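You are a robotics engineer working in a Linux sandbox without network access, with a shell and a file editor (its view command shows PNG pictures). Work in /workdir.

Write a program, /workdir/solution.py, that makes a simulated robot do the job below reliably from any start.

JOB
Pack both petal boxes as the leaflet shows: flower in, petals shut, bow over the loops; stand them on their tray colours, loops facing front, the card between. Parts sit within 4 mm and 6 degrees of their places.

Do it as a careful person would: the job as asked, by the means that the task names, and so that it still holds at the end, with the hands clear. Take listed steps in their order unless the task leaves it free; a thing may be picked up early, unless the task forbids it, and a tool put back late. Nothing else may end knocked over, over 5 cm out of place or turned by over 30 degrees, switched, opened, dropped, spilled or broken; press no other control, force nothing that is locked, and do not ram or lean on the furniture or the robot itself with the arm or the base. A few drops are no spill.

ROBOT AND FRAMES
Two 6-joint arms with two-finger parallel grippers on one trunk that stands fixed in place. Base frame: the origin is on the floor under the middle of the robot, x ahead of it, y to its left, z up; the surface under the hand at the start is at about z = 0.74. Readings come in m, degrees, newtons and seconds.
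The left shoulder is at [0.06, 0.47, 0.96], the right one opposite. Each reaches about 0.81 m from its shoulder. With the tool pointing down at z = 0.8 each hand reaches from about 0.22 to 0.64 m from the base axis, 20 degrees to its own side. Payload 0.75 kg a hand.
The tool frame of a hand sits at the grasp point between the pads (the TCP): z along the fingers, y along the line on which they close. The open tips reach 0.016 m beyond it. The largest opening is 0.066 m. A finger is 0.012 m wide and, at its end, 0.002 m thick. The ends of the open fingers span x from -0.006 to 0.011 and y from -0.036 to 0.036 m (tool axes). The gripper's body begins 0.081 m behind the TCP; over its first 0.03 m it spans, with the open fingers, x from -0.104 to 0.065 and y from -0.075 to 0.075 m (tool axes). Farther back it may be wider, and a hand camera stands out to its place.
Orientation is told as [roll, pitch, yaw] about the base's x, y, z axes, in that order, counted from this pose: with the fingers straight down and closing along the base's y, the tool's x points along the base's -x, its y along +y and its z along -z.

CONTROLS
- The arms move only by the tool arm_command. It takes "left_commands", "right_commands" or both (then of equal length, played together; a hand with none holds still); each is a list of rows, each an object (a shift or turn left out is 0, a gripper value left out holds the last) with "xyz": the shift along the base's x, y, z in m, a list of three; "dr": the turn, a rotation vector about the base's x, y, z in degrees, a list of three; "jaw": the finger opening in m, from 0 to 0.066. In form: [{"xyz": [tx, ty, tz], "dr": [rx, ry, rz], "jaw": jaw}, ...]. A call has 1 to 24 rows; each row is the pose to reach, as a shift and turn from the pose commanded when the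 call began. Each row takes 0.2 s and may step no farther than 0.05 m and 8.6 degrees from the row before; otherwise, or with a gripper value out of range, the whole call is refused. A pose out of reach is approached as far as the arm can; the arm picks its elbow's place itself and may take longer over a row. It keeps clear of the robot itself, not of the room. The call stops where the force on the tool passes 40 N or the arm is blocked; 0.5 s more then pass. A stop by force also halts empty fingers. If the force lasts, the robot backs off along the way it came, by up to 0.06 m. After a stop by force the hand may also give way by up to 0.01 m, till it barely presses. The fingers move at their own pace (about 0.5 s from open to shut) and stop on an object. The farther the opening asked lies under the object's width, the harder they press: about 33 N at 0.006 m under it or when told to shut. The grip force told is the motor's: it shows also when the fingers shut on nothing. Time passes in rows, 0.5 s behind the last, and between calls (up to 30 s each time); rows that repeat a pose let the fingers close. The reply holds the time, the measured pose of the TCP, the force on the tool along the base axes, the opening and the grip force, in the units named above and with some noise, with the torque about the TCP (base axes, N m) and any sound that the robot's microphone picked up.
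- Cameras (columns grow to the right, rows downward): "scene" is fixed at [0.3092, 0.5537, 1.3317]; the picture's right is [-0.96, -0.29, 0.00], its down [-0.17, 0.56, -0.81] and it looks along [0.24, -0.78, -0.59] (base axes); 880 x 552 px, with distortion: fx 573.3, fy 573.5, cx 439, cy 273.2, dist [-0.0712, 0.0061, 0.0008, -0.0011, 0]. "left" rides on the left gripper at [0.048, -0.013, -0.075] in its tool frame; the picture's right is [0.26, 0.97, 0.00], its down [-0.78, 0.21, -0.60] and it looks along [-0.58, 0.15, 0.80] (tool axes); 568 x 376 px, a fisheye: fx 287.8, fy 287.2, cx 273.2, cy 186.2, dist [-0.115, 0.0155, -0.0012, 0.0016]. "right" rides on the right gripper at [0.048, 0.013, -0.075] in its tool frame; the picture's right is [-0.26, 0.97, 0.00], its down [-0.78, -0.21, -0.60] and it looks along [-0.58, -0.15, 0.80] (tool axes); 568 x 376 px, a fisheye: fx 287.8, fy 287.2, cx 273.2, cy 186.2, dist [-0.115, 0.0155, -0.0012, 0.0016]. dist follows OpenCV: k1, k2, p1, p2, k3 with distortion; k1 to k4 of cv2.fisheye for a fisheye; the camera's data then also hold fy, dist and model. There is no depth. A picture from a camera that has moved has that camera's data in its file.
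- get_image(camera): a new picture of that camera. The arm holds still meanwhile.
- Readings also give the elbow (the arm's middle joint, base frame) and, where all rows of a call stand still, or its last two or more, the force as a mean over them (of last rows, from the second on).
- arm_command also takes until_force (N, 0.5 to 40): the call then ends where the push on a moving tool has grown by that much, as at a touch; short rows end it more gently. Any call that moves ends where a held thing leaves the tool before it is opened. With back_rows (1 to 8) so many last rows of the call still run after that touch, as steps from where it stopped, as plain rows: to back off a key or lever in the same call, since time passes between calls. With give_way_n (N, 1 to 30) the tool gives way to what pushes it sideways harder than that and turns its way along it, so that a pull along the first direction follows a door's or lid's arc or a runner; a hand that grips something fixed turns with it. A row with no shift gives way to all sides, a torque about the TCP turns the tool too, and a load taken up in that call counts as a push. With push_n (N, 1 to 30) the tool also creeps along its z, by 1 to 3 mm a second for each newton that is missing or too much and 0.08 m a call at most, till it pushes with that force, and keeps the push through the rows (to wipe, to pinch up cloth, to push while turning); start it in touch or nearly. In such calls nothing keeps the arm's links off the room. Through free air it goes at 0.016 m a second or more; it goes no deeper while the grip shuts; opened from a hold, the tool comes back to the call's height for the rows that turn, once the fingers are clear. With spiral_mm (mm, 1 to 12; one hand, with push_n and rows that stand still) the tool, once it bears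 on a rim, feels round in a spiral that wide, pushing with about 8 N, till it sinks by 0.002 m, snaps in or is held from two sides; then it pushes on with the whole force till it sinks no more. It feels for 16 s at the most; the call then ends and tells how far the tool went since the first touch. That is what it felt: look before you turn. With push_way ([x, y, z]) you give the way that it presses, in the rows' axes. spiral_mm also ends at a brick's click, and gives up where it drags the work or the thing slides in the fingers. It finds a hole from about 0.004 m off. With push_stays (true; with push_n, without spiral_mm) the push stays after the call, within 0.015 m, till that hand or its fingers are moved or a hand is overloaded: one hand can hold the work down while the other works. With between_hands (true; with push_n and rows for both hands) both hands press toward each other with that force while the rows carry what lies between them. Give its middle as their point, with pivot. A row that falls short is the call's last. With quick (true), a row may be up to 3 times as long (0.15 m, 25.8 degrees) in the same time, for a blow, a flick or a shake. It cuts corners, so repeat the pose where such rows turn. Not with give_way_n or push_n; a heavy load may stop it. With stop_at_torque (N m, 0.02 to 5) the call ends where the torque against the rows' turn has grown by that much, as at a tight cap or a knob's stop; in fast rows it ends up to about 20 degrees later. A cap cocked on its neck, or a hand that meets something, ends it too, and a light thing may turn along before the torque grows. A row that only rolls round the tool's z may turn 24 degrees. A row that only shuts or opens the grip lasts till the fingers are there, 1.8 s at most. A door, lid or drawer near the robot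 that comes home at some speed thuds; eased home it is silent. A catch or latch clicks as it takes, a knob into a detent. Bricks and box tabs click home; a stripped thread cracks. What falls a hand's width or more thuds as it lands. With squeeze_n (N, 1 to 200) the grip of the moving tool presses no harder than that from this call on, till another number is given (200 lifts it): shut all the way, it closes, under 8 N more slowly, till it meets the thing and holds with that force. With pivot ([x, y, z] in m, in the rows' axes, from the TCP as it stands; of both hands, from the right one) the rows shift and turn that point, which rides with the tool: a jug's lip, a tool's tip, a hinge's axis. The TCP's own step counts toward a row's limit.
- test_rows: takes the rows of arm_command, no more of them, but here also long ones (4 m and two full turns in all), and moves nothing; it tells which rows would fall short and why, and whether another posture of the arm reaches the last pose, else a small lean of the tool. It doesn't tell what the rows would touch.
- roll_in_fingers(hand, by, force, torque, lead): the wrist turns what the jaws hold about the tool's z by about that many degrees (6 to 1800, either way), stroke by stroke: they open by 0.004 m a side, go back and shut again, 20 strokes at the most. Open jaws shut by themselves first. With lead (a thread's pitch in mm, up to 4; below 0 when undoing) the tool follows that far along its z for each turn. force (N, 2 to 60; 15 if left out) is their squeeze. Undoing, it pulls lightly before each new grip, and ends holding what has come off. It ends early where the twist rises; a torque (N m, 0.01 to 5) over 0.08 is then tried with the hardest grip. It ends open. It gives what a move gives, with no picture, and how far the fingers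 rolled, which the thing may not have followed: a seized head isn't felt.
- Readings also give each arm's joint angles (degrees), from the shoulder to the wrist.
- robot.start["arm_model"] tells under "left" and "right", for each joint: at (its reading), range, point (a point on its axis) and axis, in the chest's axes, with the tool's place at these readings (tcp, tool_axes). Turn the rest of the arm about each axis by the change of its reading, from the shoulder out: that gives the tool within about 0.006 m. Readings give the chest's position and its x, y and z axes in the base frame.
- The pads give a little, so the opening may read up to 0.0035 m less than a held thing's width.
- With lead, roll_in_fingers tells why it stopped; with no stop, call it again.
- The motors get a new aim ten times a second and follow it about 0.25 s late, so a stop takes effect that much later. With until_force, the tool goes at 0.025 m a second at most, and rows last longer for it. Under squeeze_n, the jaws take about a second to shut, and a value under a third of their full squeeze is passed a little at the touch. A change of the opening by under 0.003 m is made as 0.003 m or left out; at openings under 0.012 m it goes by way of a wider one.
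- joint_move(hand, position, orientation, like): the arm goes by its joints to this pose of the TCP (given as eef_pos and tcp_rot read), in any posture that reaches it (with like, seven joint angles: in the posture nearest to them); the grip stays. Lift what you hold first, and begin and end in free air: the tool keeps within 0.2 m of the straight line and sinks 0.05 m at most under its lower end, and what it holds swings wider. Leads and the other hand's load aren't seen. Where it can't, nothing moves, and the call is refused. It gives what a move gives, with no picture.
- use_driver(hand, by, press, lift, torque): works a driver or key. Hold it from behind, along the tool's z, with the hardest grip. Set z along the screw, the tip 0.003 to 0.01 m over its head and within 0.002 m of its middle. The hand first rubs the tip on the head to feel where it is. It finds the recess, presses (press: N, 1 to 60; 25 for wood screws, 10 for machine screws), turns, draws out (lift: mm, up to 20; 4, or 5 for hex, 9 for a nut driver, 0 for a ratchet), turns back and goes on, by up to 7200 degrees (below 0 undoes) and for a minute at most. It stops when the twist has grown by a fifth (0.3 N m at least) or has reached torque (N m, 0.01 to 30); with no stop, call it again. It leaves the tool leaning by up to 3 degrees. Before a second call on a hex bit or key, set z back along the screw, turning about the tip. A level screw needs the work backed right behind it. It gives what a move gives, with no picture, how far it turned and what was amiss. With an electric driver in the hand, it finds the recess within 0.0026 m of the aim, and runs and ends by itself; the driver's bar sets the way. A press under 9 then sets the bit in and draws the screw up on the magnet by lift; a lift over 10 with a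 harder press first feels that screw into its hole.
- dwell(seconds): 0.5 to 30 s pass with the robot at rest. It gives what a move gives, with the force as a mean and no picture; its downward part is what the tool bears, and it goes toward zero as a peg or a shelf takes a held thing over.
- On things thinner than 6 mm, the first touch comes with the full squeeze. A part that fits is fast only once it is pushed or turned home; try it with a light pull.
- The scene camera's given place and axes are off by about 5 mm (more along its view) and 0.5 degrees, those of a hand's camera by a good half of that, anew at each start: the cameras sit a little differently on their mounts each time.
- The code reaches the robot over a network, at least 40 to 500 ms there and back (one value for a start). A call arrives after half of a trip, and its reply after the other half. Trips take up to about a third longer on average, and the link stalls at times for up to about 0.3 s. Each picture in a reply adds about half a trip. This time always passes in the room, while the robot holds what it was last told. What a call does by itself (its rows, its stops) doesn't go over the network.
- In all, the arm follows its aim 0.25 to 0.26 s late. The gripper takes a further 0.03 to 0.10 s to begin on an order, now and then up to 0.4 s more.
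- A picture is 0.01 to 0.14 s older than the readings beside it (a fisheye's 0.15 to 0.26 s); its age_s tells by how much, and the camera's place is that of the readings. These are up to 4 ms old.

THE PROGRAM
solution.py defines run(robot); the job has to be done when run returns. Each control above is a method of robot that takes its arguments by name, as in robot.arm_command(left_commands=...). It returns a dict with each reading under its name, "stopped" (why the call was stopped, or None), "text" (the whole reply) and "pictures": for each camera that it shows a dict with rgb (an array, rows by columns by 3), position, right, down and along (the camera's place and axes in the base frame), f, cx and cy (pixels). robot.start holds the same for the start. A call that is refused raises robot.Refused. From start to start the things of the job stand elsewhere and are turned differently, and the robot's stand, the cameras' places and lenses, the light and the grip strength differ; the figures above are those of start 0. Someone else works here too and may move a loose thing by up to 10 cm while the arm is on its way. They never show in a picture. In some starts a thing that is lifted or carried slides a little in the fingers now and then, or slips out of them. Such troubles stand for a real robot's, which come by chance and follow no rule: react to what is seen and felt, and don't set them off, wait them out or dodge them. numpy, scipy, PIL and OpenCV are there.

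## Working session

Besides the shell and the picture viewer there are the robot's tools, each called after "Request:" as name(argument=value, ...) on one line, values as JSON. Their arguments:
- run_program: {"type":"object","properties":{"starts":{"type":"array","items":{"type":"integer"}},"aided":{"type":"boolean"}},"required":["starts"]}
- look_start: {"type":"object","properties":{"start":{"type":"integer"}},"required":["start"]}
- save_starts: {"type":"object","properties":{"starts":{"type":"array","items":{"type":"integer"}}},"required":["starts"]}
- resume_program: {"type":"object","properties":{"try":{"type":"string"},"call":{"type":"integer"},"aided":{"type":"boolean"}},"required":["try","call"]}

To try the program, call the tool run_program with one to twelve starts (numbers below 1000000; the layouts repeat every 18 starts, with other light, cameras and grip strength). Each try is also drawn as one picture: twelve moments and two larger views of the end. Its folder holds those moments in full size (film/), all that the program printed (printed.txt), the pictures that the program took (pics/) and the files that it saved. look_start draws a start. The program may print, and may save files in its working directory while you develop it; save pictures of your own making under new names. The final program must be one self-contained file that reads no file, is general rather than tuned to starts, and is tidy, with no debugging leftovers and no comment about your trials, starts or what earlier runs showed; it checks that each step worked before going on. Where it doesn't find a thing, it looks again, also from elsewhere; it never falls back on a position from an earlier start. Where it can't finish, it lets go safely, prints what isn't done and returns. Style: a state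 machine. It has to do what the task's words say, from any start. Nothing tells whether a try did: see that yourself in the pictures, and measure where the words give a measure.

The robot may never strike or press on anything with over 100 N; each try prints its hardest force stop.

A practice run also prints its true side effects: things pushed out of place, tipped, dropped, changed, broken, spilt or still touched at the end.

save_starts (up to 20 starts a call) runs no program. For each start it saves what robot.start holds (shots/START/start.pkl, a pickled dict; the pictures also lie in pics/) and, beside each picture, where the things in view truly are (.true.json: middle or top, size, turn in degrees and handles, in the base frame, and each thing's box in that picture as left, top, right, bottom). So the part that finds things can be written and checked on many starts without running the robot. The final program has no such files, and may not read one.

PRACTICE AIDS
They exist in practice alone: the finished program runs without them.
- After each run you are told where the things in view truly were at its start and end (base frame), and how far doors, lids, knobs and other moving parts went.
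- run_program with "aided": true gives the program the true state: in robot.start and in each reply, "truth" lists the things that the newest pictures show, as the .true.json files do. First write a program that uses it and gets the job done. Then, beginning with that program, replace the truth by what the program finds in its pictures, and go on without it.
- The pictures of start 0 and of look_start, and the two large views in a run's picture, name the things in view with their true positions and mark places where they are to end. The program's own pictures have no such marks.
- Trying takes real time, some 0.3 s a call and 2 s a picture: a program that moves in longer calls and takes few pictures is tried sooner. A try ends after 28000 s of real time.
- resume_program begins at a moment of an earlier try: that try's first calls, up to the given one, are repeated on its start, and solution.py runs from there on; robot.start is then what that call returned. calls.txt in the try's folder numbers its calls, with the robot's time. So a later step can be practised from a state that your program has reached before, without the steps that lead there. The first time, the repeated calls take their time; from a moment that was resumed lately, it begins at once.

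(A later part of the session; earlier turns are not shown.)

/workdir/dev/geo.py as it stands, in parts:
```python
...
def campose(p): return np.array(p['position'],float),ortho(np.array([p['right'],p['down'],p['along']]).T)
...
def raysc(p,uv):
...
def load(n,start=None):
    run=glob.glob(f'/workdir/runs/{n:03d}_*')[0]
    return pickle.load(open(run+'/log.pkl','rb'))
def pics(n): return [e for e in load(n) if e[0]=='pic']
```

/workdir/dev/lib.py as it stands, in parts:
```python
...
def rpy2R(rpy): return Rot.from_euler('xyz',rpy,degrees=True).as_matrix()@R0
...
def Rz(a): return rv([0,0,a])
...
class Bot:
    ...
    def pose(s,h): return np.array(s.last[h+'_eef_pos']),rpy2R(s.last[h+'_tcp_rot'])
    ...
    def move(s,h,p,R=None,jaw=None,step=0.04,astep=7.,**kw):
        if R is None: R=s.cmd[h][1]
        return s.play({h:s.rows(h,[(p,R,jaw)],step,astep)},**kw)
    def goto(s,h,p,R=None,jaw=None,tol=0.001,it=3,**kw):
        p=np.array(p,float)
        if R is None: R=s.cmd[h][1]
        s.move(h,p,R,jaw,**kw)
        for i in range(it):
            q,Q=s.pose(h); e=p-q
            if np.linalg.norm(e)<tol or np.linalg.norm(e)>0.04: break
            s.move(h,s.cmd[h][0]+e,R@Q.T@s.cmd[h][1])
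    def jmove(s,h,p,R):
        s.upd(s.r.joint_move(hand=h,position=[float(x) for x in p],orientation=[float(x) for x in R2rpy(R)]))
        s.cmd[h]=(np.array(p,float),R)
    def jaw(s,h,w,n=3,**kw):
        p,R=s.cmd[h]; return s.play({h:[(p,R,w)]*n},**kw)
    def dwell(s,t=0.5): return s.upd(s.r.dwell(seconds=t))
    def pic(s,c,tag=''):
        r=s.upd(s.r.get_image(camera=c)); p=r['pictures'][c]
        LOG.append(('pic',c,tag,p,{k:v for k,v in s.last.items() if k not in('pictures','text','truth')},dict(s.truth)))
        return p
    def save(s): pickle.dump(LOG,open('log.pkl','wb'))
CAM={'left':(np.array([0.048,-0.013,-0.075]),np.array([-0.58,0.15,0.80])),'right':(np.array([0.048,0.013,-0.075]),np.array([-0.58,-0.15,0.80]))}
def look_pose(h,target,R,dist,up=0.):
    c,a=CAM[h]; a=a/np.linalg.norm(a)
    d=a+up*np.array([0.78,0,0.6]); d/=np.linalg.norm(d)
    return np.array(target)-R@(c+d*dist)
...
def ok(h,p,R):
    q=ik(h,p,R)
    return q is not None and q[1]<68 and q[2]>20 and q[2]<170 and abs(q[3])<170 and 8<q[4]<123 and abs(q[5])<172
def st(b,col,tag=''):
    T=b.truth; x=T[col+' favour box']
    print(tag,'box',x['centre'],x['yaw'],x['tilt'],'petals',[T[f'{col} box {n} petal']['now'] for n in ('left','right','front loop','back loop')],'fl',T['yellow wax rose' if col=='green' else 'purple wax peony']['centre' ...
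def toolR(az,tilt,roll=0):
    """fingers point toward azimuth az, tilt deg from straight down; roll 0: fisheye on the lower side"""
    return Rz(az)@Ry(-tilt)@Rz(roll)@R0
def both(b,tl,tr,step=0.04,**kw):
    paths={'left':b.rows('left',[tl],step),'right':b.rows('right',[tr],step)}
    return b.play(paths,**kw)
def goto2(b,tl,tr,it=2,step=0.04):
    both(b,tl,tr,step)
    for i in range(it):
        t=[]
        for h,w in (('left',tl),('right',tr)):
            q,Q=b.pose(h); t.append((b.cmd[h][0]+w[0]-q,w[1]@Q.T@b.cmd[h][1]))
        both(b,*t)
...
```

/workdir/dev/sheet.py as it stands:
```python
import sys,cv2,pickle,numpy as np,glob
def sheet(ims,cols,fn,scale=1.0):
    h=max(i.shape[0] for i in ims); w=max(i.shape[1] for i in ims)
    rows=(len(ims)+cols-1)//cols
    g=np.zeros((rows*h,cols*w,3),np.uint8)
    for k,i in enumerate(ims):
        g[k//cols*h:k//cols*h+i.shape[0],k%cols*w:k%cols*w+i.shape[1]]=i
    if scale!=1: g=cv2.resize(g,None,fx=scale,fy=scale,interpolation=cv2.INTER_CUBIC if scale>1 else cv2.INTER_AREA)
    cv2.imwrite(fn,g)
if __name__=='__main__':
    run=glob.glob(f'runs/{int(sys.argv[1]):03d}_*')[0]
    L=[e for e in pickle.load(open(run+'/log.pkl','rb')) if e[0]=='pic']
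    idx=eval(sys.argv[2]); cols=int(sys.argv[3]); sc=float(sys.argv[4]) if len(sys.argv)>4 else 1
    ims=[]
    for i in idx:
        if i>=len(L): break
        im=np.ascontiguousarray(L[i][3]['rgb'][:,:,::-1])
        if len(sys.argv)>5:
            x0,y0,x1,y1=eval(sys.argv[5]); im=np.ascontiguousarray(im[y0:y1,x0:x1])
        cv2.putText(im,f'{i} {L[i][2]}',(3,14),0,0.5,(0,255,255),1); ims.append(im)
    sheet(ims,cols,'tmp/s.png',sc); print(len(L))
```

```bash
cd /workdir; cat > dev/e6.py <<'EOF'
def run(robot):
    b=Bot(robot); T=b.truth
    b.pic('left')
    Z=np.array([0,0,1.])
    def ang(n): return T[f'green box {n} petal']['now']
    g=np.array(T['green favour box']['centre']); g[2]=0.74; yaw=T['green favour box']['yaw']
    P={'left':('left',Rz(yaw)@[0,1,0],toolR(yaw-90,52),0.036,0.002,np.array([0.0015,0.002,0.0035])),
       'right':('back loop',Rz(yaw)@[1,0,0],toolR(105,48),0.044,0.006,np.array([0,0,0.003]))}
    def tl(h,r,z): n,u,R,H,U,off=P[h]; return g+off+u*r+z*Z-0.016*R[:,2]
    def arc(h,th):
        n,u,R,H,U,off=P[h]
        a=np.radians(th); return 0.028-U*np.cos(a)+H*np.sin(a)+0.004,U*np.sin(a)+H*np.cos(a)
    def to(h,r,z,step=0.006): b.move(h,b.cmd[h][0]+tl(h,r,z)-b.pose(h)[0],step=step)
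    b.jaw('right',0.0,n=1)
    b.move('left',tl('left',0.1,0.1),P['left'][2],0.0); b.goto('left',tl('left',0.1,0.04),it=1); to('left',0.09,0.016,0.02)
    b.jmove('right',tl('right',0.125,0.1),P['right'][2]); b.goto('right',tl('right',0.125,0.04),it=1); to('right',0.12,0.016,0.02); to('right',0.085,0.016,0.02)
    print(b.last['right_joint angles'])
    for h in ('left','right'):
        seq=[]
        for th in [65,45,25,10,0,-5,-10,-15,-20]:
            to(h,*arc(h,th)); seq.append(ang(P[h][0]))
            if seq[-1]<0.5: break
        st(b,'green',f'{h} {seq}')
    b.pic('left'); b.pic('right')
    to('left',0.1,0.04,0.01); st(b,'green','left released')
    b.jaw('left',0.066,n=1); b.pic('left'); b.pic('scene')
    b.save()
EOF
cat dev/lib.py dev/e6.py > solution.py
```

```text
(no output)
```

Request:
resume_program(try="004_start0", call=26, aided=true)

```text
start 0: the program ran to its end; ended at 67 s after 29 calls; force stops 0; side effects: favour green back is still touched; picture: runs/009_start0/film.png
truly, at the start (base frame, m): wooden favour tray middle [0.557, -0.152, 0.749], turned -61.0 degrees; green favour box middle [0.342, 0.002, 0.74], turned -27.0 degrees; yellow wax rose middle [0.522, 0.126, 0.755], turned 118.0 degrees; ribbon bow middle [0.312, 0.101, 0.746], turned 142.0 degrees; pink favour box middle [0.367, -0.254, 0.74], turned -5.0 degrees; purple wax peony middle [0.341, -0.43, 0.75], turned 173.0 degrees; ribbon bow middle [0.454, -0.451, 0.746], turned 91.0 degrees; greeting card middle [0.631, -0.399, 0.773], turned -58.0 degrees; green box left petal middle [0.365, 0.047, 0.752], turned to 72.0 degrees (shut 0.0, open 70.0); green box front loop petal middle [0.292, 0.028, 0.757], turned to 72.0 degrees (shut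 0.0, open 70.0); green box back loop petal middle [0.393, -0.024, 0.757], turned to 72.0 degrees (shut 0.0, open 70.0); green box right petal middle [0.319, -0.043, 0.752], turned to 72.0 degrees (shut 0.0, open 70.0); pink box right petal middle [0.363, -0.304, 0.752], turned to 72.0 degrees (shut 0.0, open 70.0); pink box back loop petal middle [0.424, -0.259, 0.757], turned to 72.0 degrees (shut 0.0, open 70.0); pink box front loop petal middle [0.311, -0.249, 0.757], turned to 72.0 degrees (shut 0.0, open 70.0); pink box left petal middle [0.372, -0.204, 0.752], turned to 72.0 degrees (shut 0.0, open 70.0)
truly, at the end (base frame, m): wooden favour tray middle [0.557, -0.152, 0.749], turned -61.0 degrees; green favour box middle [0.343, -0.003, 0.74], turned -26.0 degrees; yellow wax rose middle [0.342, 0.0, 0.756], turned 119.0 degrees; ribbon bow middle [0.312, 0.101, 0.746], turned 142.0 degrees; pink favour box middle [0.367, -0.254, 0.74], turned -5.0 degrees; purple wax peony middle [0.341, -0.43, 0.75], turned 173.0 degrees; ribbon bow middle [0.454, -0.451, 0.746], turned 91.0 degrees; greeting card middle [0.631, -0.399, 0.773], turned -58.0 degrees; green box back loop petal middle [0.362, -0.013, 0.773], turned to 0.2 degrees (shut 0.0, open 70.0); green box right petal middle [0.321, -0.048, 0.752], turned to 72.7 degrees (shut 0.0, open 70.0); green box left petal middle [0.363, 0.038, 0.758], turned to 53.8 degrees (shut 0.0, open 70.0); green box front loop petal middle [0.293, 0.022, 0.758], turned to 70.7 degrees (shut 0.0, open 70.0); pink box left petal middle [0.372, -0.204, 0.752], turned to 72.0 degrees (shut 0.0, open 70.0); pink box front loop petal middle [0.311, -0.249, 0.757], turned to 72.0 degrees (shut 0.0, open 70.0); pink box back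 loop petal middle [0.424, -0.259, 0.757], turned to 72.0 degrees (shut 0.0, open 70.0); pink box right petal middle [0.363, -0.304, 0.752], turned to 72.0 degrees (shut 0.0, open 70.0)
truly, parts that move: green box left petal turns from 0 (shut) to 70 (open) degrees: 72 at the start, -0 to 72.4 on the way, 53.8 at the end; green box front loop petal turns from 0 (shut) to 70 (open) degrees: 72 at the start, 70.7 to 72 on the way, 70.7 at the end; green box back loop petal turns from 0 (shut) to 70 (open) degrees: 72 at the start, 0 to 72 on the way, 0.2 at the end; green box right petal turns from 0 (shut) to 70 (open) degrees: 72 at the start, 72 to 72.7 on the way, 72.7 at the end; pink box right petal turns from 0 (shut) to 70 (open) degrees: 72 at the start, 72 to 72 on the way, 72 at the end; pink box back loop petal turns from 0 (shut) to 70 (open) degrees: 72 at the start, 72 to 72 on the way, 72 at the end; pink box front loop petal turns from 0 (shut) to 70 (open) degrees: 72 at the start, 72 to 72 on the way, 72 at the end; pink box left petal turns from 0 (shut) to 70 (open) degrees: 72 at the start, 72 to 72 on the way, 72 at the end
[33.0, 51.0, 0.0, 83.3, 66.9, 49.9, -118.3]
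left [71.9, 61.5, 37.8, 17.4, 9.3, 5.1, -0.0] box [0.343, -0.004, 0.74] -27.0 0 petals [-0.0, 72.5, 71.0, 71.0] fl [0.342, 0.0, 0.756] t 54.3
right [57.1, 42.5, 22.8, 6.7, 0.0] box [0.343, -0.003, 0.74] -26.0 0 petals [0.1, 72.6, 70.8, 0.0] fl [0.342, 0.0, 0.756] t 61.4
left released box [0.343, -0.003, 0.74] -26.0 0 petals [50.8, 72.7, 70.8, 0.1] fl [0.342, 0.0, 0.756] t 64.5
```

```bash
cd /workdir; python3 dev/sheet.py 9 "[1,2,3]" 3 1
```

```text
5
```

View /workdir/tmp/s.png

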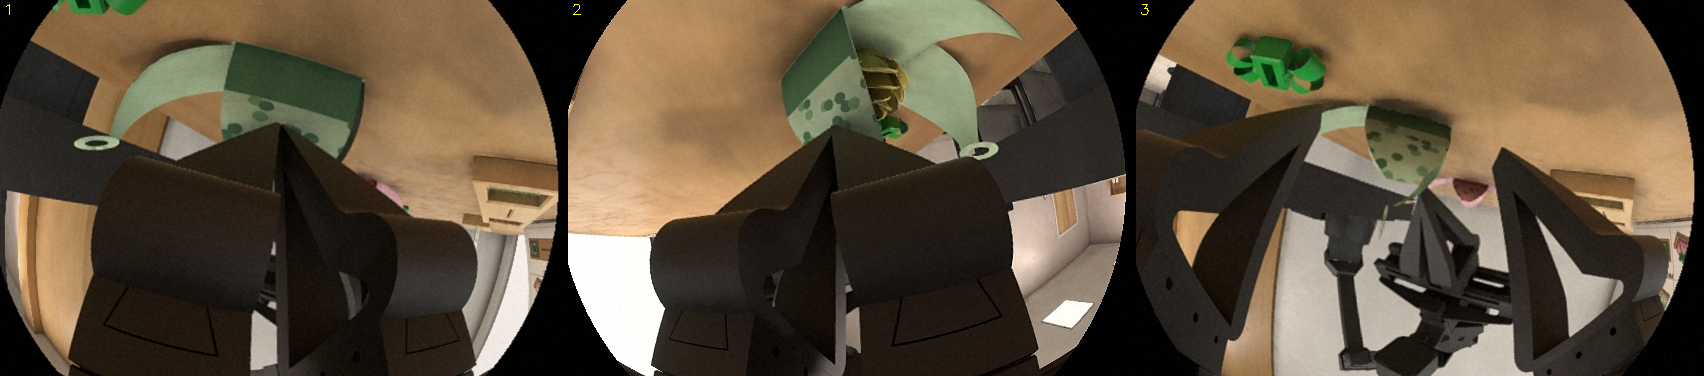

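```bash
cd /workdir; python3 - <<'EOF'
import sys; sys.path.insert(0,'dev')
from geo import *
np.set_printoptions(precision=3,suppress=True)
for s,uv in ((0,[[257,388],[375,235],[289,95],[110,207]]),(1,[[222,277],[354,142],[279,28],[118,184]]),(4,[[372,181],[577,200],[605,66],[373,46]])):
    p=pickle.load(open(f'shots/{s}/start.pkl','rb'))['pictures']['scene']; c,R=campose(p)
    d=raysc(p,uv)@R.T
    A=c+d[0]*(0.742-c[2])/d[0,2]; B=c+d[1]*(0.742-c[2])/d[1,2]; e=(B-A)/np.linalg.norm(B-A)
    D=c+d[3]*((A-c)@e)/(d[3]@e); C=c+d[2]*((B-c)@e)/(d[2]@e)
    print(s,A,B,C,D,np.linalg.norm(B-A),np.linalg.norm(D-A))
EOF
```

```text
0 [0.71  0.106 0.742] [ 0.705 -0.312  0.742] [ 0.851 -0.314  1.004] [0.86  0.104 1.003] 0.4182667123929705 0.30098464788392737
1 [0.634 0.145 0.742] [ 0.646 -0.261  0.742] [ 0.797 -0.257  1.012] [0.941 0.154 0.774] 0.4067586192004606 0.30892369090537997
4 [0.624 0.119 0.742] [ 0.613 -0.307  0.742] [ 0.766 -0.311  0.99 ] [0.792 0.115 0.969] 0.4265883291058156 0.2825915043331861
```

```bash
cd /workdir
cat > dev/e7.py <<'EOF'
def run(robot):
    b=Bot(robot); T=b.truth
    n=np.array([-0.866,0,0.5]); O=np.array([0.618,0,0.742]); up=np.array([0.5,0,0.866])
    def plan(h,tg):
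        best=None
        for az in range(-60,61,10):
            for tilt in range(10,80,5):
                for roll in (-30,-15,0,15,30):
                    R=toolR(az,tilt,roll)
                    for d in (0.13,0.14,0.155,0.17,0.19):
                        p=look_pose(h,tg,R,d,0.1)
                        tips=[p+R@[0,y,0.016] for y in (-0.036,0.036)]+[p+R@[-0.105,0,-0.08]]
                        if min((t-O)@n for t in tips)<0.02 or min(t[2] for t in tips)<0.785 or not ok(h,p,R): continue
                        v=p+R@CAM[h][0]-tg; sc=(v@n)**0.5/np.linalg.norm(v)**1.5
                        if best is None or sc>best[0]: best=(sc,p,R)
        return best[1:]
    for h,y,s,tag in (('left',0.07,0.135,'4'),('left',0.02,0.125,'4b'),('left',0.05,0.045,'7'),('right',-0.094,0.045,'8'),('right',-0.094,0.135,'5'),('right',-0.24,0.22,'3'),('right',-0.24,0.035,'above')):
        if tag=='8': b.jmove('left',[0.33,0.2,0.98],rpy2R([0,0,0]))
        p,R=plan(h,O+up*s+[0,y,0])
        if tag in('4','8'): b.jmove(h,p+n*0.06+[0,0,0.03],R)
        else: b.move(h,b.cmd[h][0]+n*0.02); b.move(h,p+n*0.02,R)
        b.goto(h,p,R,it=1); b.pic(h,tag)
    b.move('right',b.cmd['right'][0]+n*0.08)
    b.jmove('right',[0.33,-0.15,0.89],toolR(0,0))
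    R=toolR(-90,54); b.jmove('left',look_pose('left',[0.33,-0.15,0.95],R,0.23,0.15),R); b.dwell()
    for yaw in (0,45,90,180):
        b.move('right',[0.33,-0.15,0.89],toolR(yaw-0.01,0)); b.pic('left','hand%d'%yaw)
    b.save()
EOF
cat dev/lib.py dev/e7.py > solution.py
```

```text
(no output)
```

Request:
run_program(starts=[4], aided=true)

```text
start 4: the program ran to its end; ended at 46 s after 46 calls; force stops 0; side effects: none; picture: runs/010_start4/film.png
truly, at the start (base frame, m): wooden favour tray middle [0.52, -0.048, 0.749], turned -96.0 degrees; green favour box middle [0.335, 0.046, 0.74], turned -70.0 degrees; yellow wax rose middle [0.365, 0.196, 0.755], turned 17.0 degrees; ribbon bow middle [0.503, 0.259, 0.746], turned -86.0 degrees; pink favour box middle [0.408, -0.22, 0.74], turned -58.0 degrees; purple wax peony middle [0.326, -0.136, 0.75], turned 133.0 degrees; ribbon bow middle [0.411, -0.083, 0.746], turned -37.0 degrees; greeting card middle [0.541, -0.324, 0.773], turned -104.0 degrees; pink box front loop petal middle [0.378, -0.172, 0.757], turned to 72.1 degrees (shut 0.0, open 70.0); pink box right petal middle [0.366, -0.247, 0.752], turned to 72.2 degrees (shut 0.0, open 70.0); pink box left petal middle [0.451, -0.193, 0.752], turned to 72.2 degrees (shut 0.0, open 70.0); pink box back loop petal middle [0.439, -0.268, 0.757], turned to 72.1 degrees (shut 0.0, open 70.0); green box front loop petal middle [0.315, 0.099, 0.757], turned to 72.1 degrees (shut 0.0, open 70.0); green box left petal middle [0.382, 0.063, 0.752], turned to 72.2 degrees (shut 0.0, open 70.0); green box back loop petal middle [0.354, -0.008, 0.757], turned to 72.1 degrees (shut 0.0, open 70.0); green box right petal middle [0.287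, 0.028, 0.752], turned to 72.2 degrees (shut 0.0, open 70.0)
truly, at the end (base frame, m): wooden favour tray middle [0.52, -0.048, 0.749], turned -96.0 degrees; green favour box middle [0.335, 0.046, 0.74], turned -70.0 degrees; yellow wax rose middle [0.365, 0.196, 0.755], turned 17.0 degrees; ribbon bow middle [0.503, 0.259, 0.746], turned -86.0 degrees; pink favour box middle [0.408, -0.22, 0.74], turned -58.0 degrees; purple wax peony middle [0.326, -0.136, 0.75], turned 133.0 degrees; ribbon bow middle [0.411, -0.083, 0.746], turned -37.0 degrees; greeting card middle [0.541, -0.324, 0.773], turned -104.0 degrees; pink box front loop petal middle [0.378, -0.172, 0.757], turned to 72.1 degrees (shut 0.0, open 70.0); pink box right petal middle [0.366, -0.247, 0.752], turned to 72.2 degrees (shut 0.0, open 70.0); pink box left petal middle [0.451, -0.193, 0.752], turned to 72.2 degrees (shut 0.0, open 70.0); green box back loop petal middle [0.354, -0.008, 0.757], turned to 72.1 degrees (shut 0.0, open 70.0); pink box back loop petal middle [0.439, -0.268, 0.757], turned to 72.1 degrees (shut 0.0, open 70.0); green box right petal middle [0.287, 0.028, 0.752], turned to 72.2 degrees (shut 0.0, open 70.0); green box front loop petal middle [0.315, 0.099, 0.757], turned to 72.1 degrees (shut 0.0, open 70.0); green box left petal middle [0.382, 0.063, 0.752], turned to 72.2 degrees (shut 0.0, open 70.0)
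truly, parts that move: pink box front loop petal turns from 0 (shut) to 70 (open) degrees: 72.1 at the start, 72.1 to 72.1 on the way, 72.1 at the end; pink box right petal turns from 0 (shut) to 70 (open) degrees: 72.2 at the start, 72.2 to 72.2 on the way, 72.2 at the end; pink box left petal turns from 0 (shut) to 70 (open) degrees: 72.2 at the start, 72.2 to 72.2 on the way, 72.2 at the end; pink box back loop petal turns from 0 (shut) to 70 (open) degrees: 72.1 at the start, 72.1 to 72.1 on the way, 72.1 at the end; green box front loop petal turns from 0 (shut) to 70 (open) degrees: 72.1 at the start, 72.1 to 72.1 on the way, 72.1 at the end; green box left petal turns from 0 (shut) to 70 (open) degrees: 72.2 at the start, 72.2 to 72.2 on the way, 72.2 at the end; green box back loop petal turns from 0 (shut) to 70 (open) degrees: 72.1 at the start, 72.1 to 72.1 on the way, 72.1 at the end; green box right petal turns from 0 (shut) to 70 (open) degrees: 72.2 at the start, 72.2 to 72.2 on the way, 72.2 at the end
```

```bash
cd /workdir; python3 - <<'EOF'
import sys; sys.path.insert(0,'dev')
from geo import *
from sheet import sheet
L=pics(10); ims=[]
for i in (0,1,3,4,5,6):
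    im=np.ascontiguousarray(L[i][3]['rgb'][40:300,143:403,::-1][::-1,::-1]); ims.append(cv2.resize(im,None,fx=2.3,fy=2.3,interpolation=cv2.INTER_CUBIC))
sheet(ims,3,'tmp/s.png')
EOF
```

```text
(no output)
```

View /workdir/tmp/s.png

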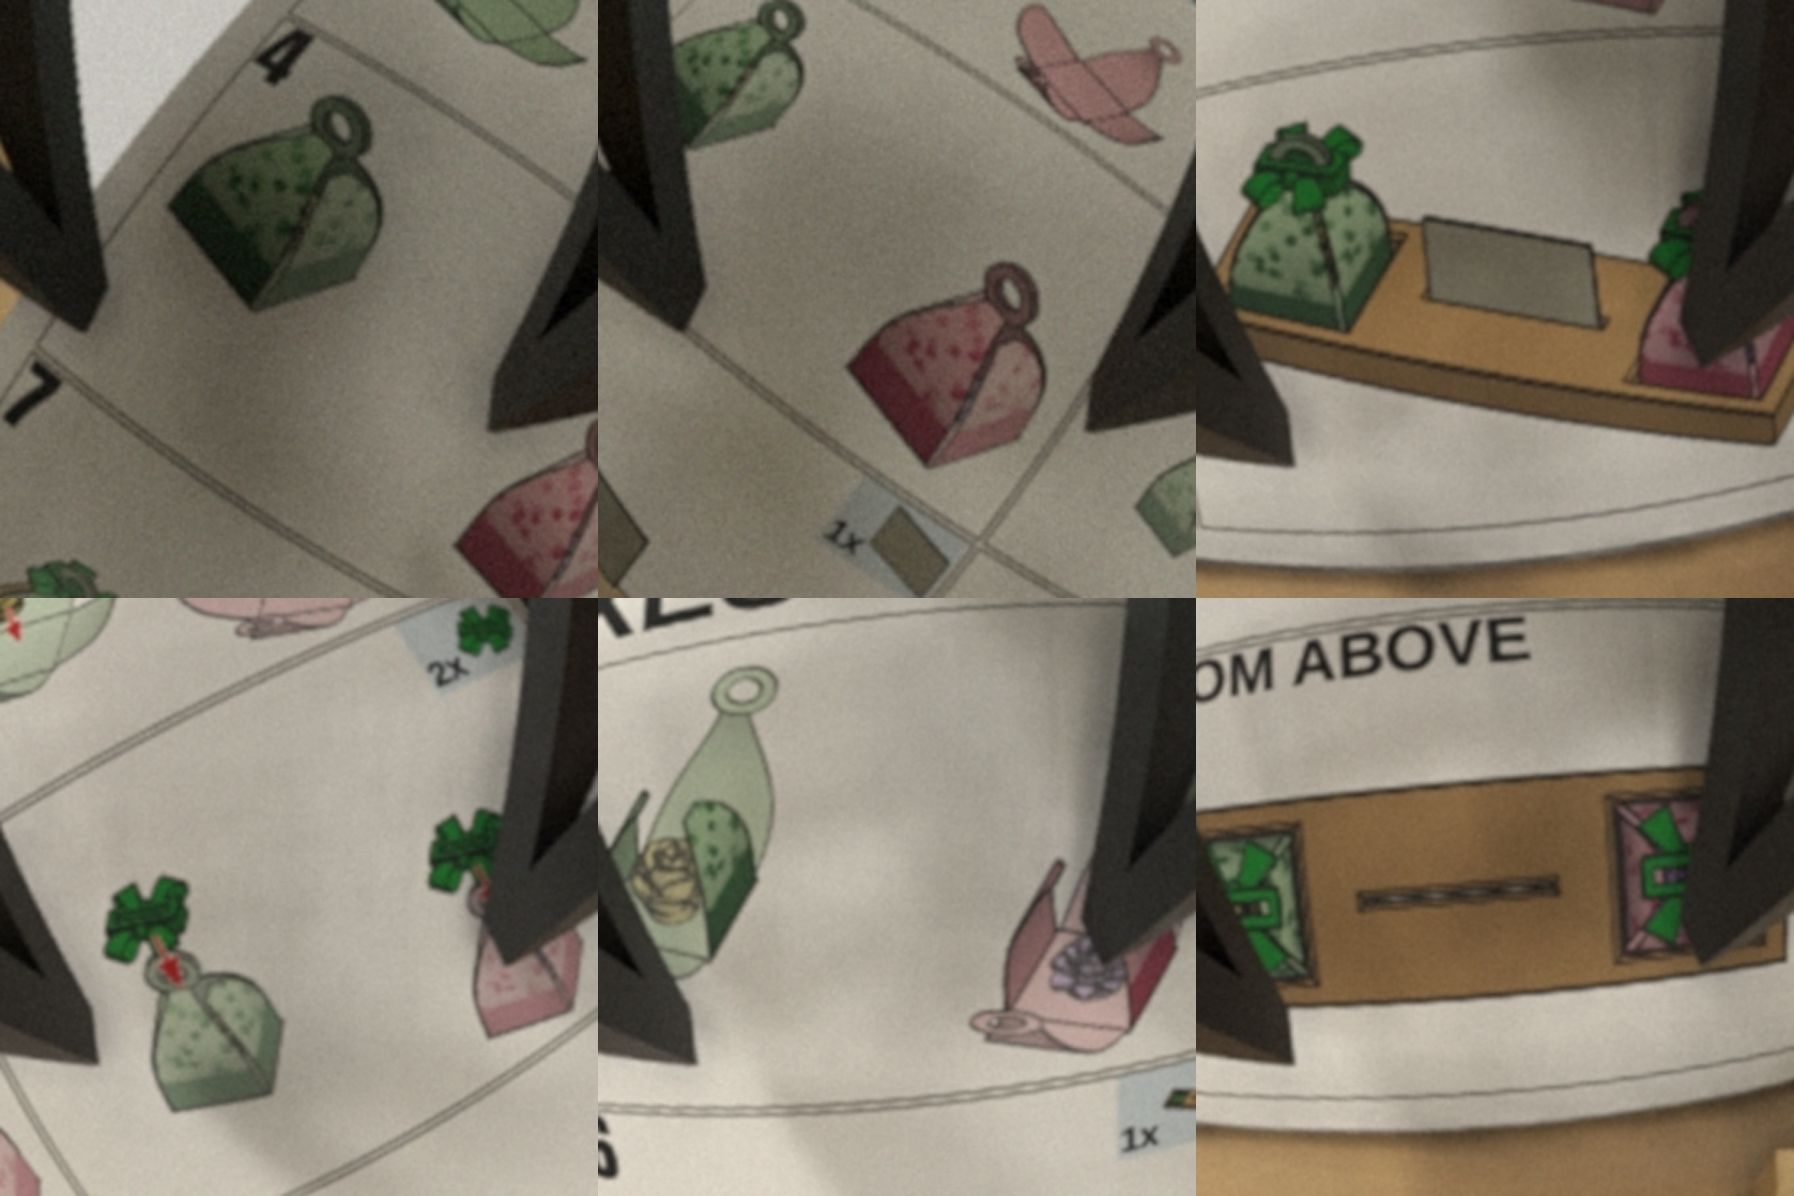

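```bash
cd /workdir
cat > dev/e8.py <<'EOF'
def run(robot):
    b=Bot(robot); T=b.truth
    b.pic('left')
    Z=np.array([0,0,1.])
    g=np.array(T['green favour box']['centre']); g[2]=0.74; yaw=T['green favour box']['yaw']
    P={'left':(Rz(yaw+135)@[1,0,0],toolR(yaw-45,52),np.array([0.0015,0.002,0.0035]),('left','front loop')),
       'right':(Rz(yaw-45)@[1,0,0],toolR(yaw+135,52),np.array([0,0,0.002]),('right','back loop'))}
    def tl(h,x,z):
        u,R,off,_=P[h]; gg=min(0.033,x/2**.5); return g+off+u*(2**.5*x-gg)+z*Z-0.016*R[:,2],R,2*gg
    def arc(th):
        H=0.039-0.008*np.clip((th-40)/30,0,1); U=0.002
        a=np.radians(th); return 0.028-U*np.cos(a)+H*np.sin(a)+0.004,U*np.sin(a)+H*np.cos(a)
    def to(xz,step=0.006):
        t=[]
        for h in P:
            p,R,j=tl(h,*xz[h]); t.append((b.cmd[h][0]+p-b.pose(h)[0],R,j))
        both(b,*t,step)
    def same(x,z): return {h:(x,z) for h in P}
    b.move('left',*tl('left',0.1,0.1)); b.jmove('right',*tl('right',0.1,0.1)[:2])
    goto2(b,tl('left',0.095,0.03),tl('right',0.095,0.03),it=1); to(same(0.085,0.014)); to(same(0.07,0.013)); st(b,'green'); to(same(0.063,0.013)); st(b,'green')
    for th in [65,55,40,25,12]:
        to(same(*arc(th))); st(b,'green',str(th))
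    th={h:12 for h in P}
    for i in range(7):
        a={h:[T[f'green box {n} petal']['now'] for n in P[h][3]] for h in P}
        if max(max(v) for v in a.values())<1: break
        for h in P: th[h]-=0.7*np.mean(a[h])
        to({h:arc(th[h]) for h in P}); st(b,'green',str(th))
    print(b.last['left_wrist_force'],b.last['right_wrist_force'])
    b.pic('left'); b.pic('right')
    to(same(0.1,0.045),0.01); st(b,'green','released'); b.pic('left')
    b.save()
EOF
cat dev/lib.py dev/e8.py > solution.py; python3 dev/sheet.py 10 "[7,8,9,10]" 4 1.5 "(140,0,420,376)"
```

```text
11
```

Request:
resume_program(try="004_start0", call=26, aided=true)

```text
start 0: the program crashed; ended at 50 s after 15 calls; force stops 0; side effects: favour green back is still touched; favour green front is still touched; picture: runs/011_start0/film.png
truly, at the start (base frame, m): wooden favour tray middle [0.557, -0.152, 0.749], turned -61.0 degrees; green favour box middle [0.342, 0.002, 0.74], turned -27.0 degrees; yellow wax rose middle [0.522, 0.126, 0.755], turned 118.0 degrees; ribbon bow middle [0.312, 0.101, 0.746], turned 142.0 degrees; pink favour box middle [0.367, -0.254, 0.74], turned -5.0 degrees; purple wax peony middle [0.341, -0.43, 0.75], turned 173.0 degrees; ribbon bow middle [0.454, -0.451, 0.746], turned 91.0 degrees; greeting card middle [0.631, -0.399, 0.773], turned -58.0 degrees; green box left petal middle [0.365, 0.047, 0.752], turned to 72.0 degrees (shut 0.0, open 70.0); green box front loop petal middle [0.292, 0.028, 0.757], turned to 72.0 degrees (shut 0.0, open 70.0); green box back loop petal middle [0.393, -0.024, 0.757], turned to 72.0 degrees (shut 0.0, open 70.0); green box right petal middle [0.319, -0.043, 0.752], turned to 72.0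 degrees (shut 0.0, open 70.0); pink box right petal middle [0.363, -0.304, 0.752], turned to 72.0 degrees (shut 0.0, open 70.0); pink box back loop petal middle [0.424, -0.259, 0.757], turned to 72.0 degrees (shut 0.0, open 70.0); pink box front loop petal middle [0.311, -0.249, 0.757], turned to 72.0 degrees (shut 0.0, open 70.0); pink box left petal middle [0.372, -0.204, 0.752], turned to 72.0 degrees (shut 0.0, open 70.0)
truly, at the end (base frame, m): wooden favour tray middle [0.557, -0.152, 0.749], turned -61.0 degrees; green favour box middle [0.346, 0.0, 0.74], turned -32.0 degrees; yellow wax rose middle [0.345, 0.004, 0.756], turned 114.0 degrees; ribbon bow middle [0.312, 0.101, 0.746], turned 142.0 degrees; pink favour box middle [0.367, -0.254, 0.74], turned -5.0 degrees; purple wax peony middle [0.341, -0.43, 0.75], turned 173.0 degrees; greeting card middle [0.631, -0.399, 0.773], turned -58.0 degrees; green box front loop petal middle [0.328, 0.012, 0.773], turned to -0.0 degrees (shut 0.0, open 70.0); green box back loop petal middle [0.364, -0.011, 0.773], turned to -0.0 degrees (shut 0.0, open 70.0); green box right petal middle [0.329, -0.027, 0.765], turned to 17.3 degrees (shut 0.0, open 70.0); green box left petal middle [0.373, 0.044, 0.749], turned to 79.2 degrees (shut 0.0, open 70.0); pink box front loop petal middle [0.311, -0.249, 0.757], turned to 72.0 degrees (shut 0.0, open 70.0); pink box back loop petal middle [0.424, -0.259, 0.757], turned to 72.0 degrees (shut 0.0, open 70.0); pink box right petal middle [0.363, -0.304, 0.752], turned to 72.0 degrees (shut 0.0, open 70.0); favour box leaflet middle [0.795, -0.097, 0.873], turned -91.0 degrees
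truly, parts that move: green box left petal turns from 0 (shut) to 70 (open) degrees: 72 at the start, 72 to 79.2 on the way, 79.2 at the end; green box front loop petal turns from 0 (shut) to 70 (open) degrees: 72 at the start, -0 to 72 on the way, -0 at the end; green box back loop petal turns from 0 (shut) to 70 (open) degrees: 72 at the start, -0 to 72 on the way, -0 at the end; green box right petal turns from 0 (shut) to 70 (open) degrees: 72 at the start, 16.4 to 72.4 on the way, 17.3 at the end; pink box right petal turns from 0 (shut) to 70 (open) degrees: 72 at the start, 72 to 72 on the way, 72 at the end; pink box back loop petal turns from 0 (shut) to 70 (open) degrees: 72 at the start, 72 to 72 on the way, 72 at the end; pink box front loop petal turns from 0 (shut) to 70 (open) degrees: 72 at the start, 72 to 72 on the way, 72 at the end; pink box left petal turns from 0 (shut) to 70 (open) degrees: 72 at the start, 72 to 72 on the way, 72 at the end
 box [0.345, -0.001, 0.74] -27.0 0 petals [72.4, 72.4, 71.2, 71.2] fl [0.343, 0.002, 0.756] t 40.9
 box [0.345, -0.002, 0.74] -29.0 0 petals [77.3, 72.2, 70.5, 61.0] fl [0.344, 0.001, 0.756] t 42.1
65 box [0.345, -0.001, 0.74] -32.0 0 petals [79.0, 71.6, 67.5, 58.3] fl [0.344, 0.002, 0.756] t 43.1
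55 box [0.345, -0.001, 0.74] -32.0 0 petals [79.1, 71.4, 67.3, 58.2] fl [0.344, 0.002, 0.756] t 44.3
40 box [0.345, -0.001, 0.74] -32.0 0 petals [79.1, 51.6, 57.2, 39.7] fl [0.344, 0.002, 0.756] t 45.8
25 box [0.345, 0.0, 0.74] -31.0 0 petals [79.1, 40.9, 38.8, 20.4] fl [0.344, 0.003, 0.756] t 47.2
12 box [0.345, 0.0, 0.74] -32.0 0 petals [79.1, 29.1, 26.0, 9.2] fl [0.344, 0.003, 0.756] t 48.3
{'left': np.float64(-24.784999999999997), 'right': np.float64(-1.4049999999999976)} box [0.344, 0.0, 0.74] -32.0 0 petals [79.2, 16.4, -0.0, 0.5] fl [0.344, 0.004, 0.756] t 49.7
Traceback (most recent call last):
  File "solution.py", line 145, in run
    to({h:arc(th[h]) for h in P}); st(b,'green',str(th))
    ~~^^^^^^^^^^^^^^^^^^^^^^^^^^^
  File "solution.py", line 134, in to
    both(b,*t,step)
    ~~~~^^^^^^^^^^^
  File "solution.py", line 108, in both
    return b.play(paths,**kw)
           ~~~~~~^^^^^^^^^^^^
  File "solution.py", line 48, in play
    r=s.upd(s.r.arm_command(**args,**kw))
            ~~~~~~~~~~~~~~~^^^^^^^^^^^^^
Refused: -0.0002266084822124431 is not a number from 0 to 0.066
```

View /workdir/tmp/s.png

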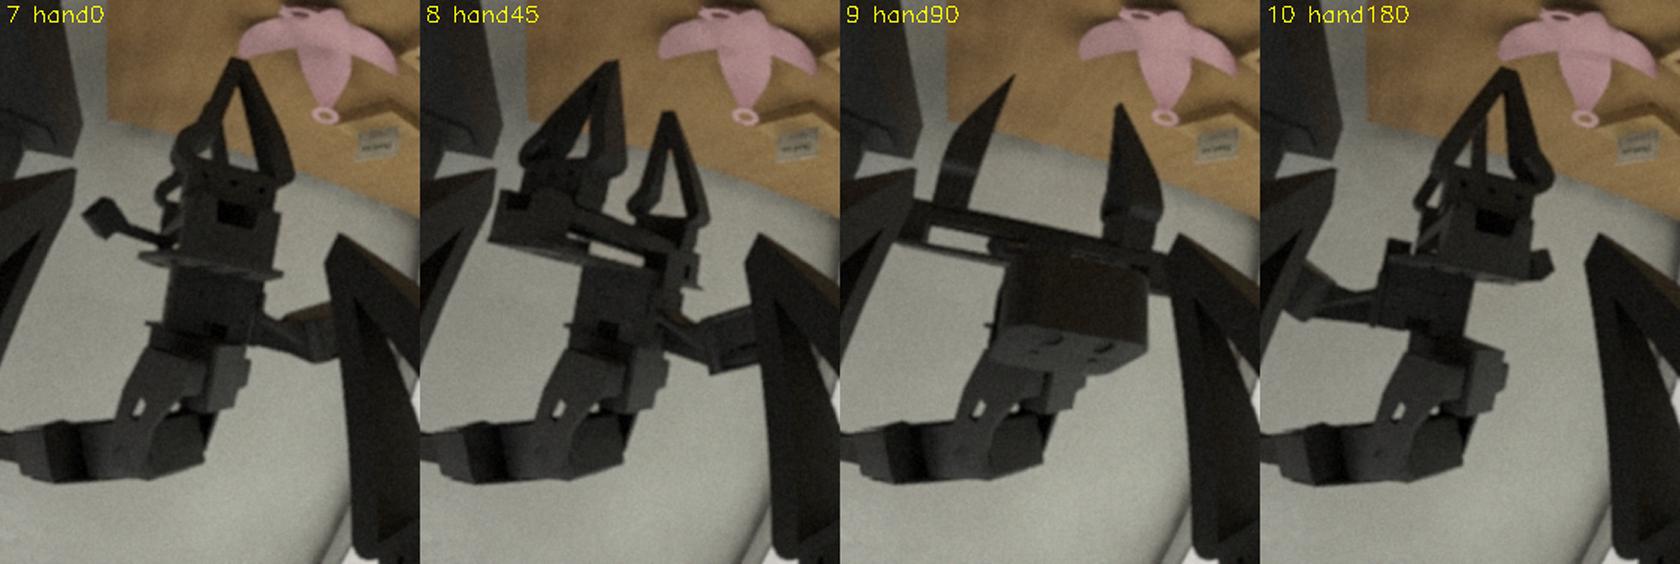

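```bash
cd /workdir; python3 - <<'EOF'
s=open('dev/e8.py').read()
s=s.replace("""    def tl(h,x,z):
        u,R,off,_=P[h]; gg=min(0.033,x/2**.5); return g+off+u*(2**.5*x-gg)+z*Z-0.016*R[:,2],R,2*gg""",
"""    def tl(h,x,z,x2=None):
        u,R,off,_=P[h]; lat=Rz(-90)@u
        if x2 is None: x2=x
        gg=np.clip((x+x2)/2/2**.5,0.005,0.033)
        return g+off+u*(2**.5*(x+x2)/2-gg)+lat*(x-x2)/2**.5+z*Z-0.016*R[:,2],R,2*gg""")
a=s.index("    goto2("); b=s.index("    print(b.last['left_wrist")
s=s[:a]+"""    goto2(b,tl('left',0.105,0.03,0.095),tl('right',0.105,0.03,0.095),it=1); to({h:(0.092,0.012,0.08) for h in P}); to({h:(0.075,0.011,0.063) for h in P}); st(b,'green'); to({h:(0.062,0.011,0.054) for h in P}); st(b,'green')
    to({h:(0.056,0.014,0.054) for h in P}); st(b,'green')
    for th in [55,40,25,14]:
        x,z=arc(th); to({h:(x-0.003,z,x+0.003) for h in P}); st(b,'green',str(th))
    X={h:np.array([x-0.003,x+0.003]) for h in P}
    for i in range(6):
        a={h:np.array([T[f'green box {n} petal']['now'] for n in P[h][3]]) for h in P}
        if max(max(v) for v in a.values())<1: break
        for h in P: X[h]-=np.minimum(0.007,0.00045*a[h])
        to({h:(X[h][0],0.038,X[h][1]) for h in P}); st(b,'green',str(X))
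"""+s[b:]
open('dev/e8.py','w').write(s)
EOF
cat dev/lib.py dev/e8.py > solution.py
```

```text
(no output)
```

Request:
resume_program(try="004_start0", call=26, aided=true)

```text
start 0: the program ran to its end; ended at 63 s after 23 calls; force stops 0; side effects: none; picture: runs/012_start0/film.png
truly, at the start (base frame, m): wooden favour tray middle [0.557, -0.152, 0.749], turned -61.0 degrees; green favour box middle [0.342, 0.002, 0.74], turned -27.0 degrees; yellow wax rose middle [0.522, 0.126, 0.755], turned 118.0 degrees; ribbon bow middle [0.312, 0.101, 0.746], turned 142.0 degrees; pink favour box middle [0.367, -0.254, 0.74], turned -5.0 degrees; purple wax peony middle [0.341, -0.43, 0.75], turned 173.0 degrees; ribbon bow middle [0.454, -0.451, 0.746], turned 91.0 degrees; greeting card middle [0.631, -0.399, 0.773], turned -58.0 degrees; green box left petal middle [0.365, 0.047, 0.752], turned to 72.0 degrees (shut 0.0, open 70.0); green box front loop petal middle [0.292, 0.028, 0.757], turned to 72.0 degrees (shut 0.0, open 70.0); green box back loop petal middle [0.393, -0.024, 0.757], turned to 72.0 degrees (shut 0.0, open 70.0); green box right petal middle [0.319, -0.043, 0.752], turned to 72.0 degrees (shut 0.0, open 70.0); pink box right petal middle [0.363, -0.304, 0.752], turned to 72.0 degrees (shut 0.0, open 70.0); pink box back loop petal middle [0.424, -0.259, 0.757], turned to 72.0 degrees (shut 0.0, open 70.0); pink box front loop petal middle [0.311, -0.249, 0.757], turned to 72.0 degrees (shut 0.0, open 70.0); pink box left petal middle [0.372, -0.204, 0.752], turned to 72.0 degrees (shut 0.0, open 70.0)
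truly, at the end (base frame, m): wooden favour tray middle [0.557, -0.152, 0.749], turned -61.0 degrees; green favour box middle [0.362, -0.022, 0.74], turned -52.0 degrees; yellow wax rose middle [0.358, -0.018, 0.756], turned 101.0 degrees; ribbon bow middle [0.312, 0.101, 0.746], turned 142.0 degrees; pink favour box middle [0.367, -0.252, 0.74], turned -3.0 degrees; purple wax peony middle [0.341, -0.43, 0.75], turned 173.0 degrees; ribbon bow middle [0.454, -0.451, 0.746], turned 91.0 degrees; greeting card middle [0.631, -0.399, 0.773], turned -58.0 degrees; green box back loop petal middle [0.399, -0.069, 0.751], turned to 84.0 degrees (shut 0.0, open 70.0); green box right petal middle [0.325, -0.051, 0.757], turned to 57.8 degrees (shut 0.0, open 70.0); pink box left petal middle [0.37, -0.2, 0.748], turned to 82.5 degrees (shut 0.0, open 70.0); green box front loop petal middle [0.329, 0.02, 0.762], turned to 62.4 degrees (shut 0.0, open 70.0); green box left petal middle [0.398, 0.006, 0.758], turned to 53.4 degrees (shut 0.0, open 70.0); pink box back loop petal middle [0.424, -0.255, 0.757], turned to 71.9 degrees (shut 0.0, open 70.0); pink box front loop petal middle [0.311, -0.249, 0.757], turned to 71.9 degrees (shut 0.0, open 70.0); pink box right petal middle [0.365, -0.302, 0.752], turned to 72.1 degrees (shut 0.0, open 70.0)
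truly, parts that move: green box left petal turns from 0 (shut) to 70 (open) degrees: 72 at the start, -0 to 72.4 on the way, 53.4 at the end; green box front loop petal turns from 0 (shut) to 70 (open) degrees: 72 at the start, 0.7 to 72 on the way, 62.4 at the end; green box back loop petal turns from 0 (shut) to 70 (open) degrees: 72 at the start, 71.2 to 84 on the way, 84 at the end; green box right petal turns from 0 (shut) to 70 (open) degrees: 72 at the start, -0 to 72.6 on the way, 57.8 at the end; pink box right petal turns from 0 (shut) to 70 (open) degrees: 72 at the start, 72 to 72.1 on the way, 72.1 at the end; pink box back loop petal turns from 0 (shut) to 70 (open) degrees: 72 at the start, 71.9 to 72 on the way, 71.9 at the end; pink box front loop petal turns from 0 (shut) to 70 (open) degrees: 72 at the start, 71.9 to 72 on the way, 71.9 at the end; pink box left petal turns from 0 (shut) to 70 (open) degrees: 72 at the start, 72 to 82.5 on the way, 82.5 at the end
 box [0.345, -0.001, 0.74] -27.0 0 petals [72.4, 72.4, 71.2, 71.2] fl [0.343, 0.002, 0.756] t 41.3
 box [0.345, 0.001, 0.74] -19.0 0 petals [61.9, 72.6, 62.4, 78.5] fl [0.343, 0.004, 0.756] t 42.6
 box [0.346, 0.002, 0.74] -16.0 0 petals [47.8, 67.3, 60.1, 79.6] fl [0.344, 0.005, 0.756] t 43.8
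55 box [0.346, 0.002, 0.74] -15.0 0 petals [50.4, 67.2, 59.9, 79.5] fl [0.344, 0.005, 0.756] t 45.1
40 box [0.346, 0.002, 0.74] -15.0 0 petals [32.8, 56.9, 59.3, 79.4] fl [0.344, 0.005, 0.756] t 46.7
25 box [0.346, 0.001, 0.74] -15.0 0 petals [17.6, 37.1, 49.6, 79.1] fl [0.345, 0.004, 0.756] t 48.0
14 box [0.348, 0.001, 0.74] -14.0 0 petals [5.4, 26.2, 39.1, 78.5] fl [0.346, 0.004, 0.756] t 49.2
{'left': array([0.03406436, 0.03549436]), 'right': array([0.02949436, 0.03549436])} box [0.349, 0.001, 0.74] -14.0 0 petals [0.9, 17.0, 33.4, 78.3] fl [0.347, 0.004, 0.756] t 50.6
{'left': array([0.03365936, 0.02849436]), 'right': array([0.02249436, 0.02849436])} box [0.349, 0.001, 0.74] -14.0 0 petals [2.6, 6.8, 14.9, 78.1] fl [0.347, 0.004, 0.756] t 52.4
{'left': array([0.03248936, 0.02178936]), 'right': array([0.01943436, 0.02149436])} box [0.349, 0.001, 0.74] -15.0 0 petals [-0.0, -0.0, 9.1, 78.0] fl [0.347, 0.004, 0.756] t 54.1
{'left': array([0.03248936, 0.01769436]), 'right': array([0.01943436, 0.01449436])} box [0.349, 0.0, 0.74] -20.0 0 petals [0.0, -0.0, 0.7, 77.8] fl [0.346, 0.002, 0.756] t 55.2
{'left': array([0.03248936, 0.01737936]), 'right': array([0.01943436, 0.00749436])} box [0.35, -0.001, 0.74] -33.0 0 petals [-0.0, 5.5, 3.0, 77.4] fl [0.347, 0.002, 0.756] t 56.4
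  extra {'stopped in row 1 (right hand)': 'the held thing left the tool; the commanded pose is now the measured one'}
  stopped: stopped in row 1 (right hand): the held thing left the tool; the commanded pose is now the measured one
{'left': array([0.03248936, 0.01602936]), 'right': array([0.01695936, 0.00049436])} box [0.353, -0.006, 0.74] -52.0 0 petals [-0.0, 7.8, 4.3, 76.5] fl [0.348, -0.002, 0.756] t 58.3
[-1.3, 0.4, 0.7] [-0.8, -0.6, 0.2]
released box [0.362, -0.022, 0.74] -52.0 0 petals [53.3, 57.8, 62.4, 84.0] fl [0.358, -0.018, 0.756] t 62.1
```

```bash
cd /workdir; python3 - <<'EOF'
s=open('dev/e8.py').read()
a=s.index("    goto2("); b=s.index("    for th in [55")
s=s[:a]+"""    goto2(b,tl('left',0.105,0.03,0.095),tl('right',0.095,0.03,0.095),it=1)
    for l,r in (((0.092,0.012,0.08),(0.085,0.013)),((0.075,0.011,0.064),(0.07,0.012)),((0.062,0.011,0.056),(0.061,0.012)),((0.056,0.014,0.054),(0.055,0.014))):
        to({'left':l,'right':r}); st(b,'green')
"""+s[b:]
s=s.replace("x,z=arc(th); to({h:(x-0.003,z,x+0.003) for h in P})","x,z=arc(th); to({'left':(x,z,x-0.003),'right':(x-0.007,z,x+0.003)})")
s=s.replace("X={h:np.array([x-0.003,x+0.003]) for h in P}","X={'left':np.array([x,x-0.003]),'right':np.array([x-0.007,x+0.003])}")
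s=s.replace("str(X))","''); assert max(max(v) for v in a.values())<60")
open('dev/e8.py','w').write(s)
EOF
cat dev/lib.py dev/e8.py > solution.py
```

```text
(no output)
```

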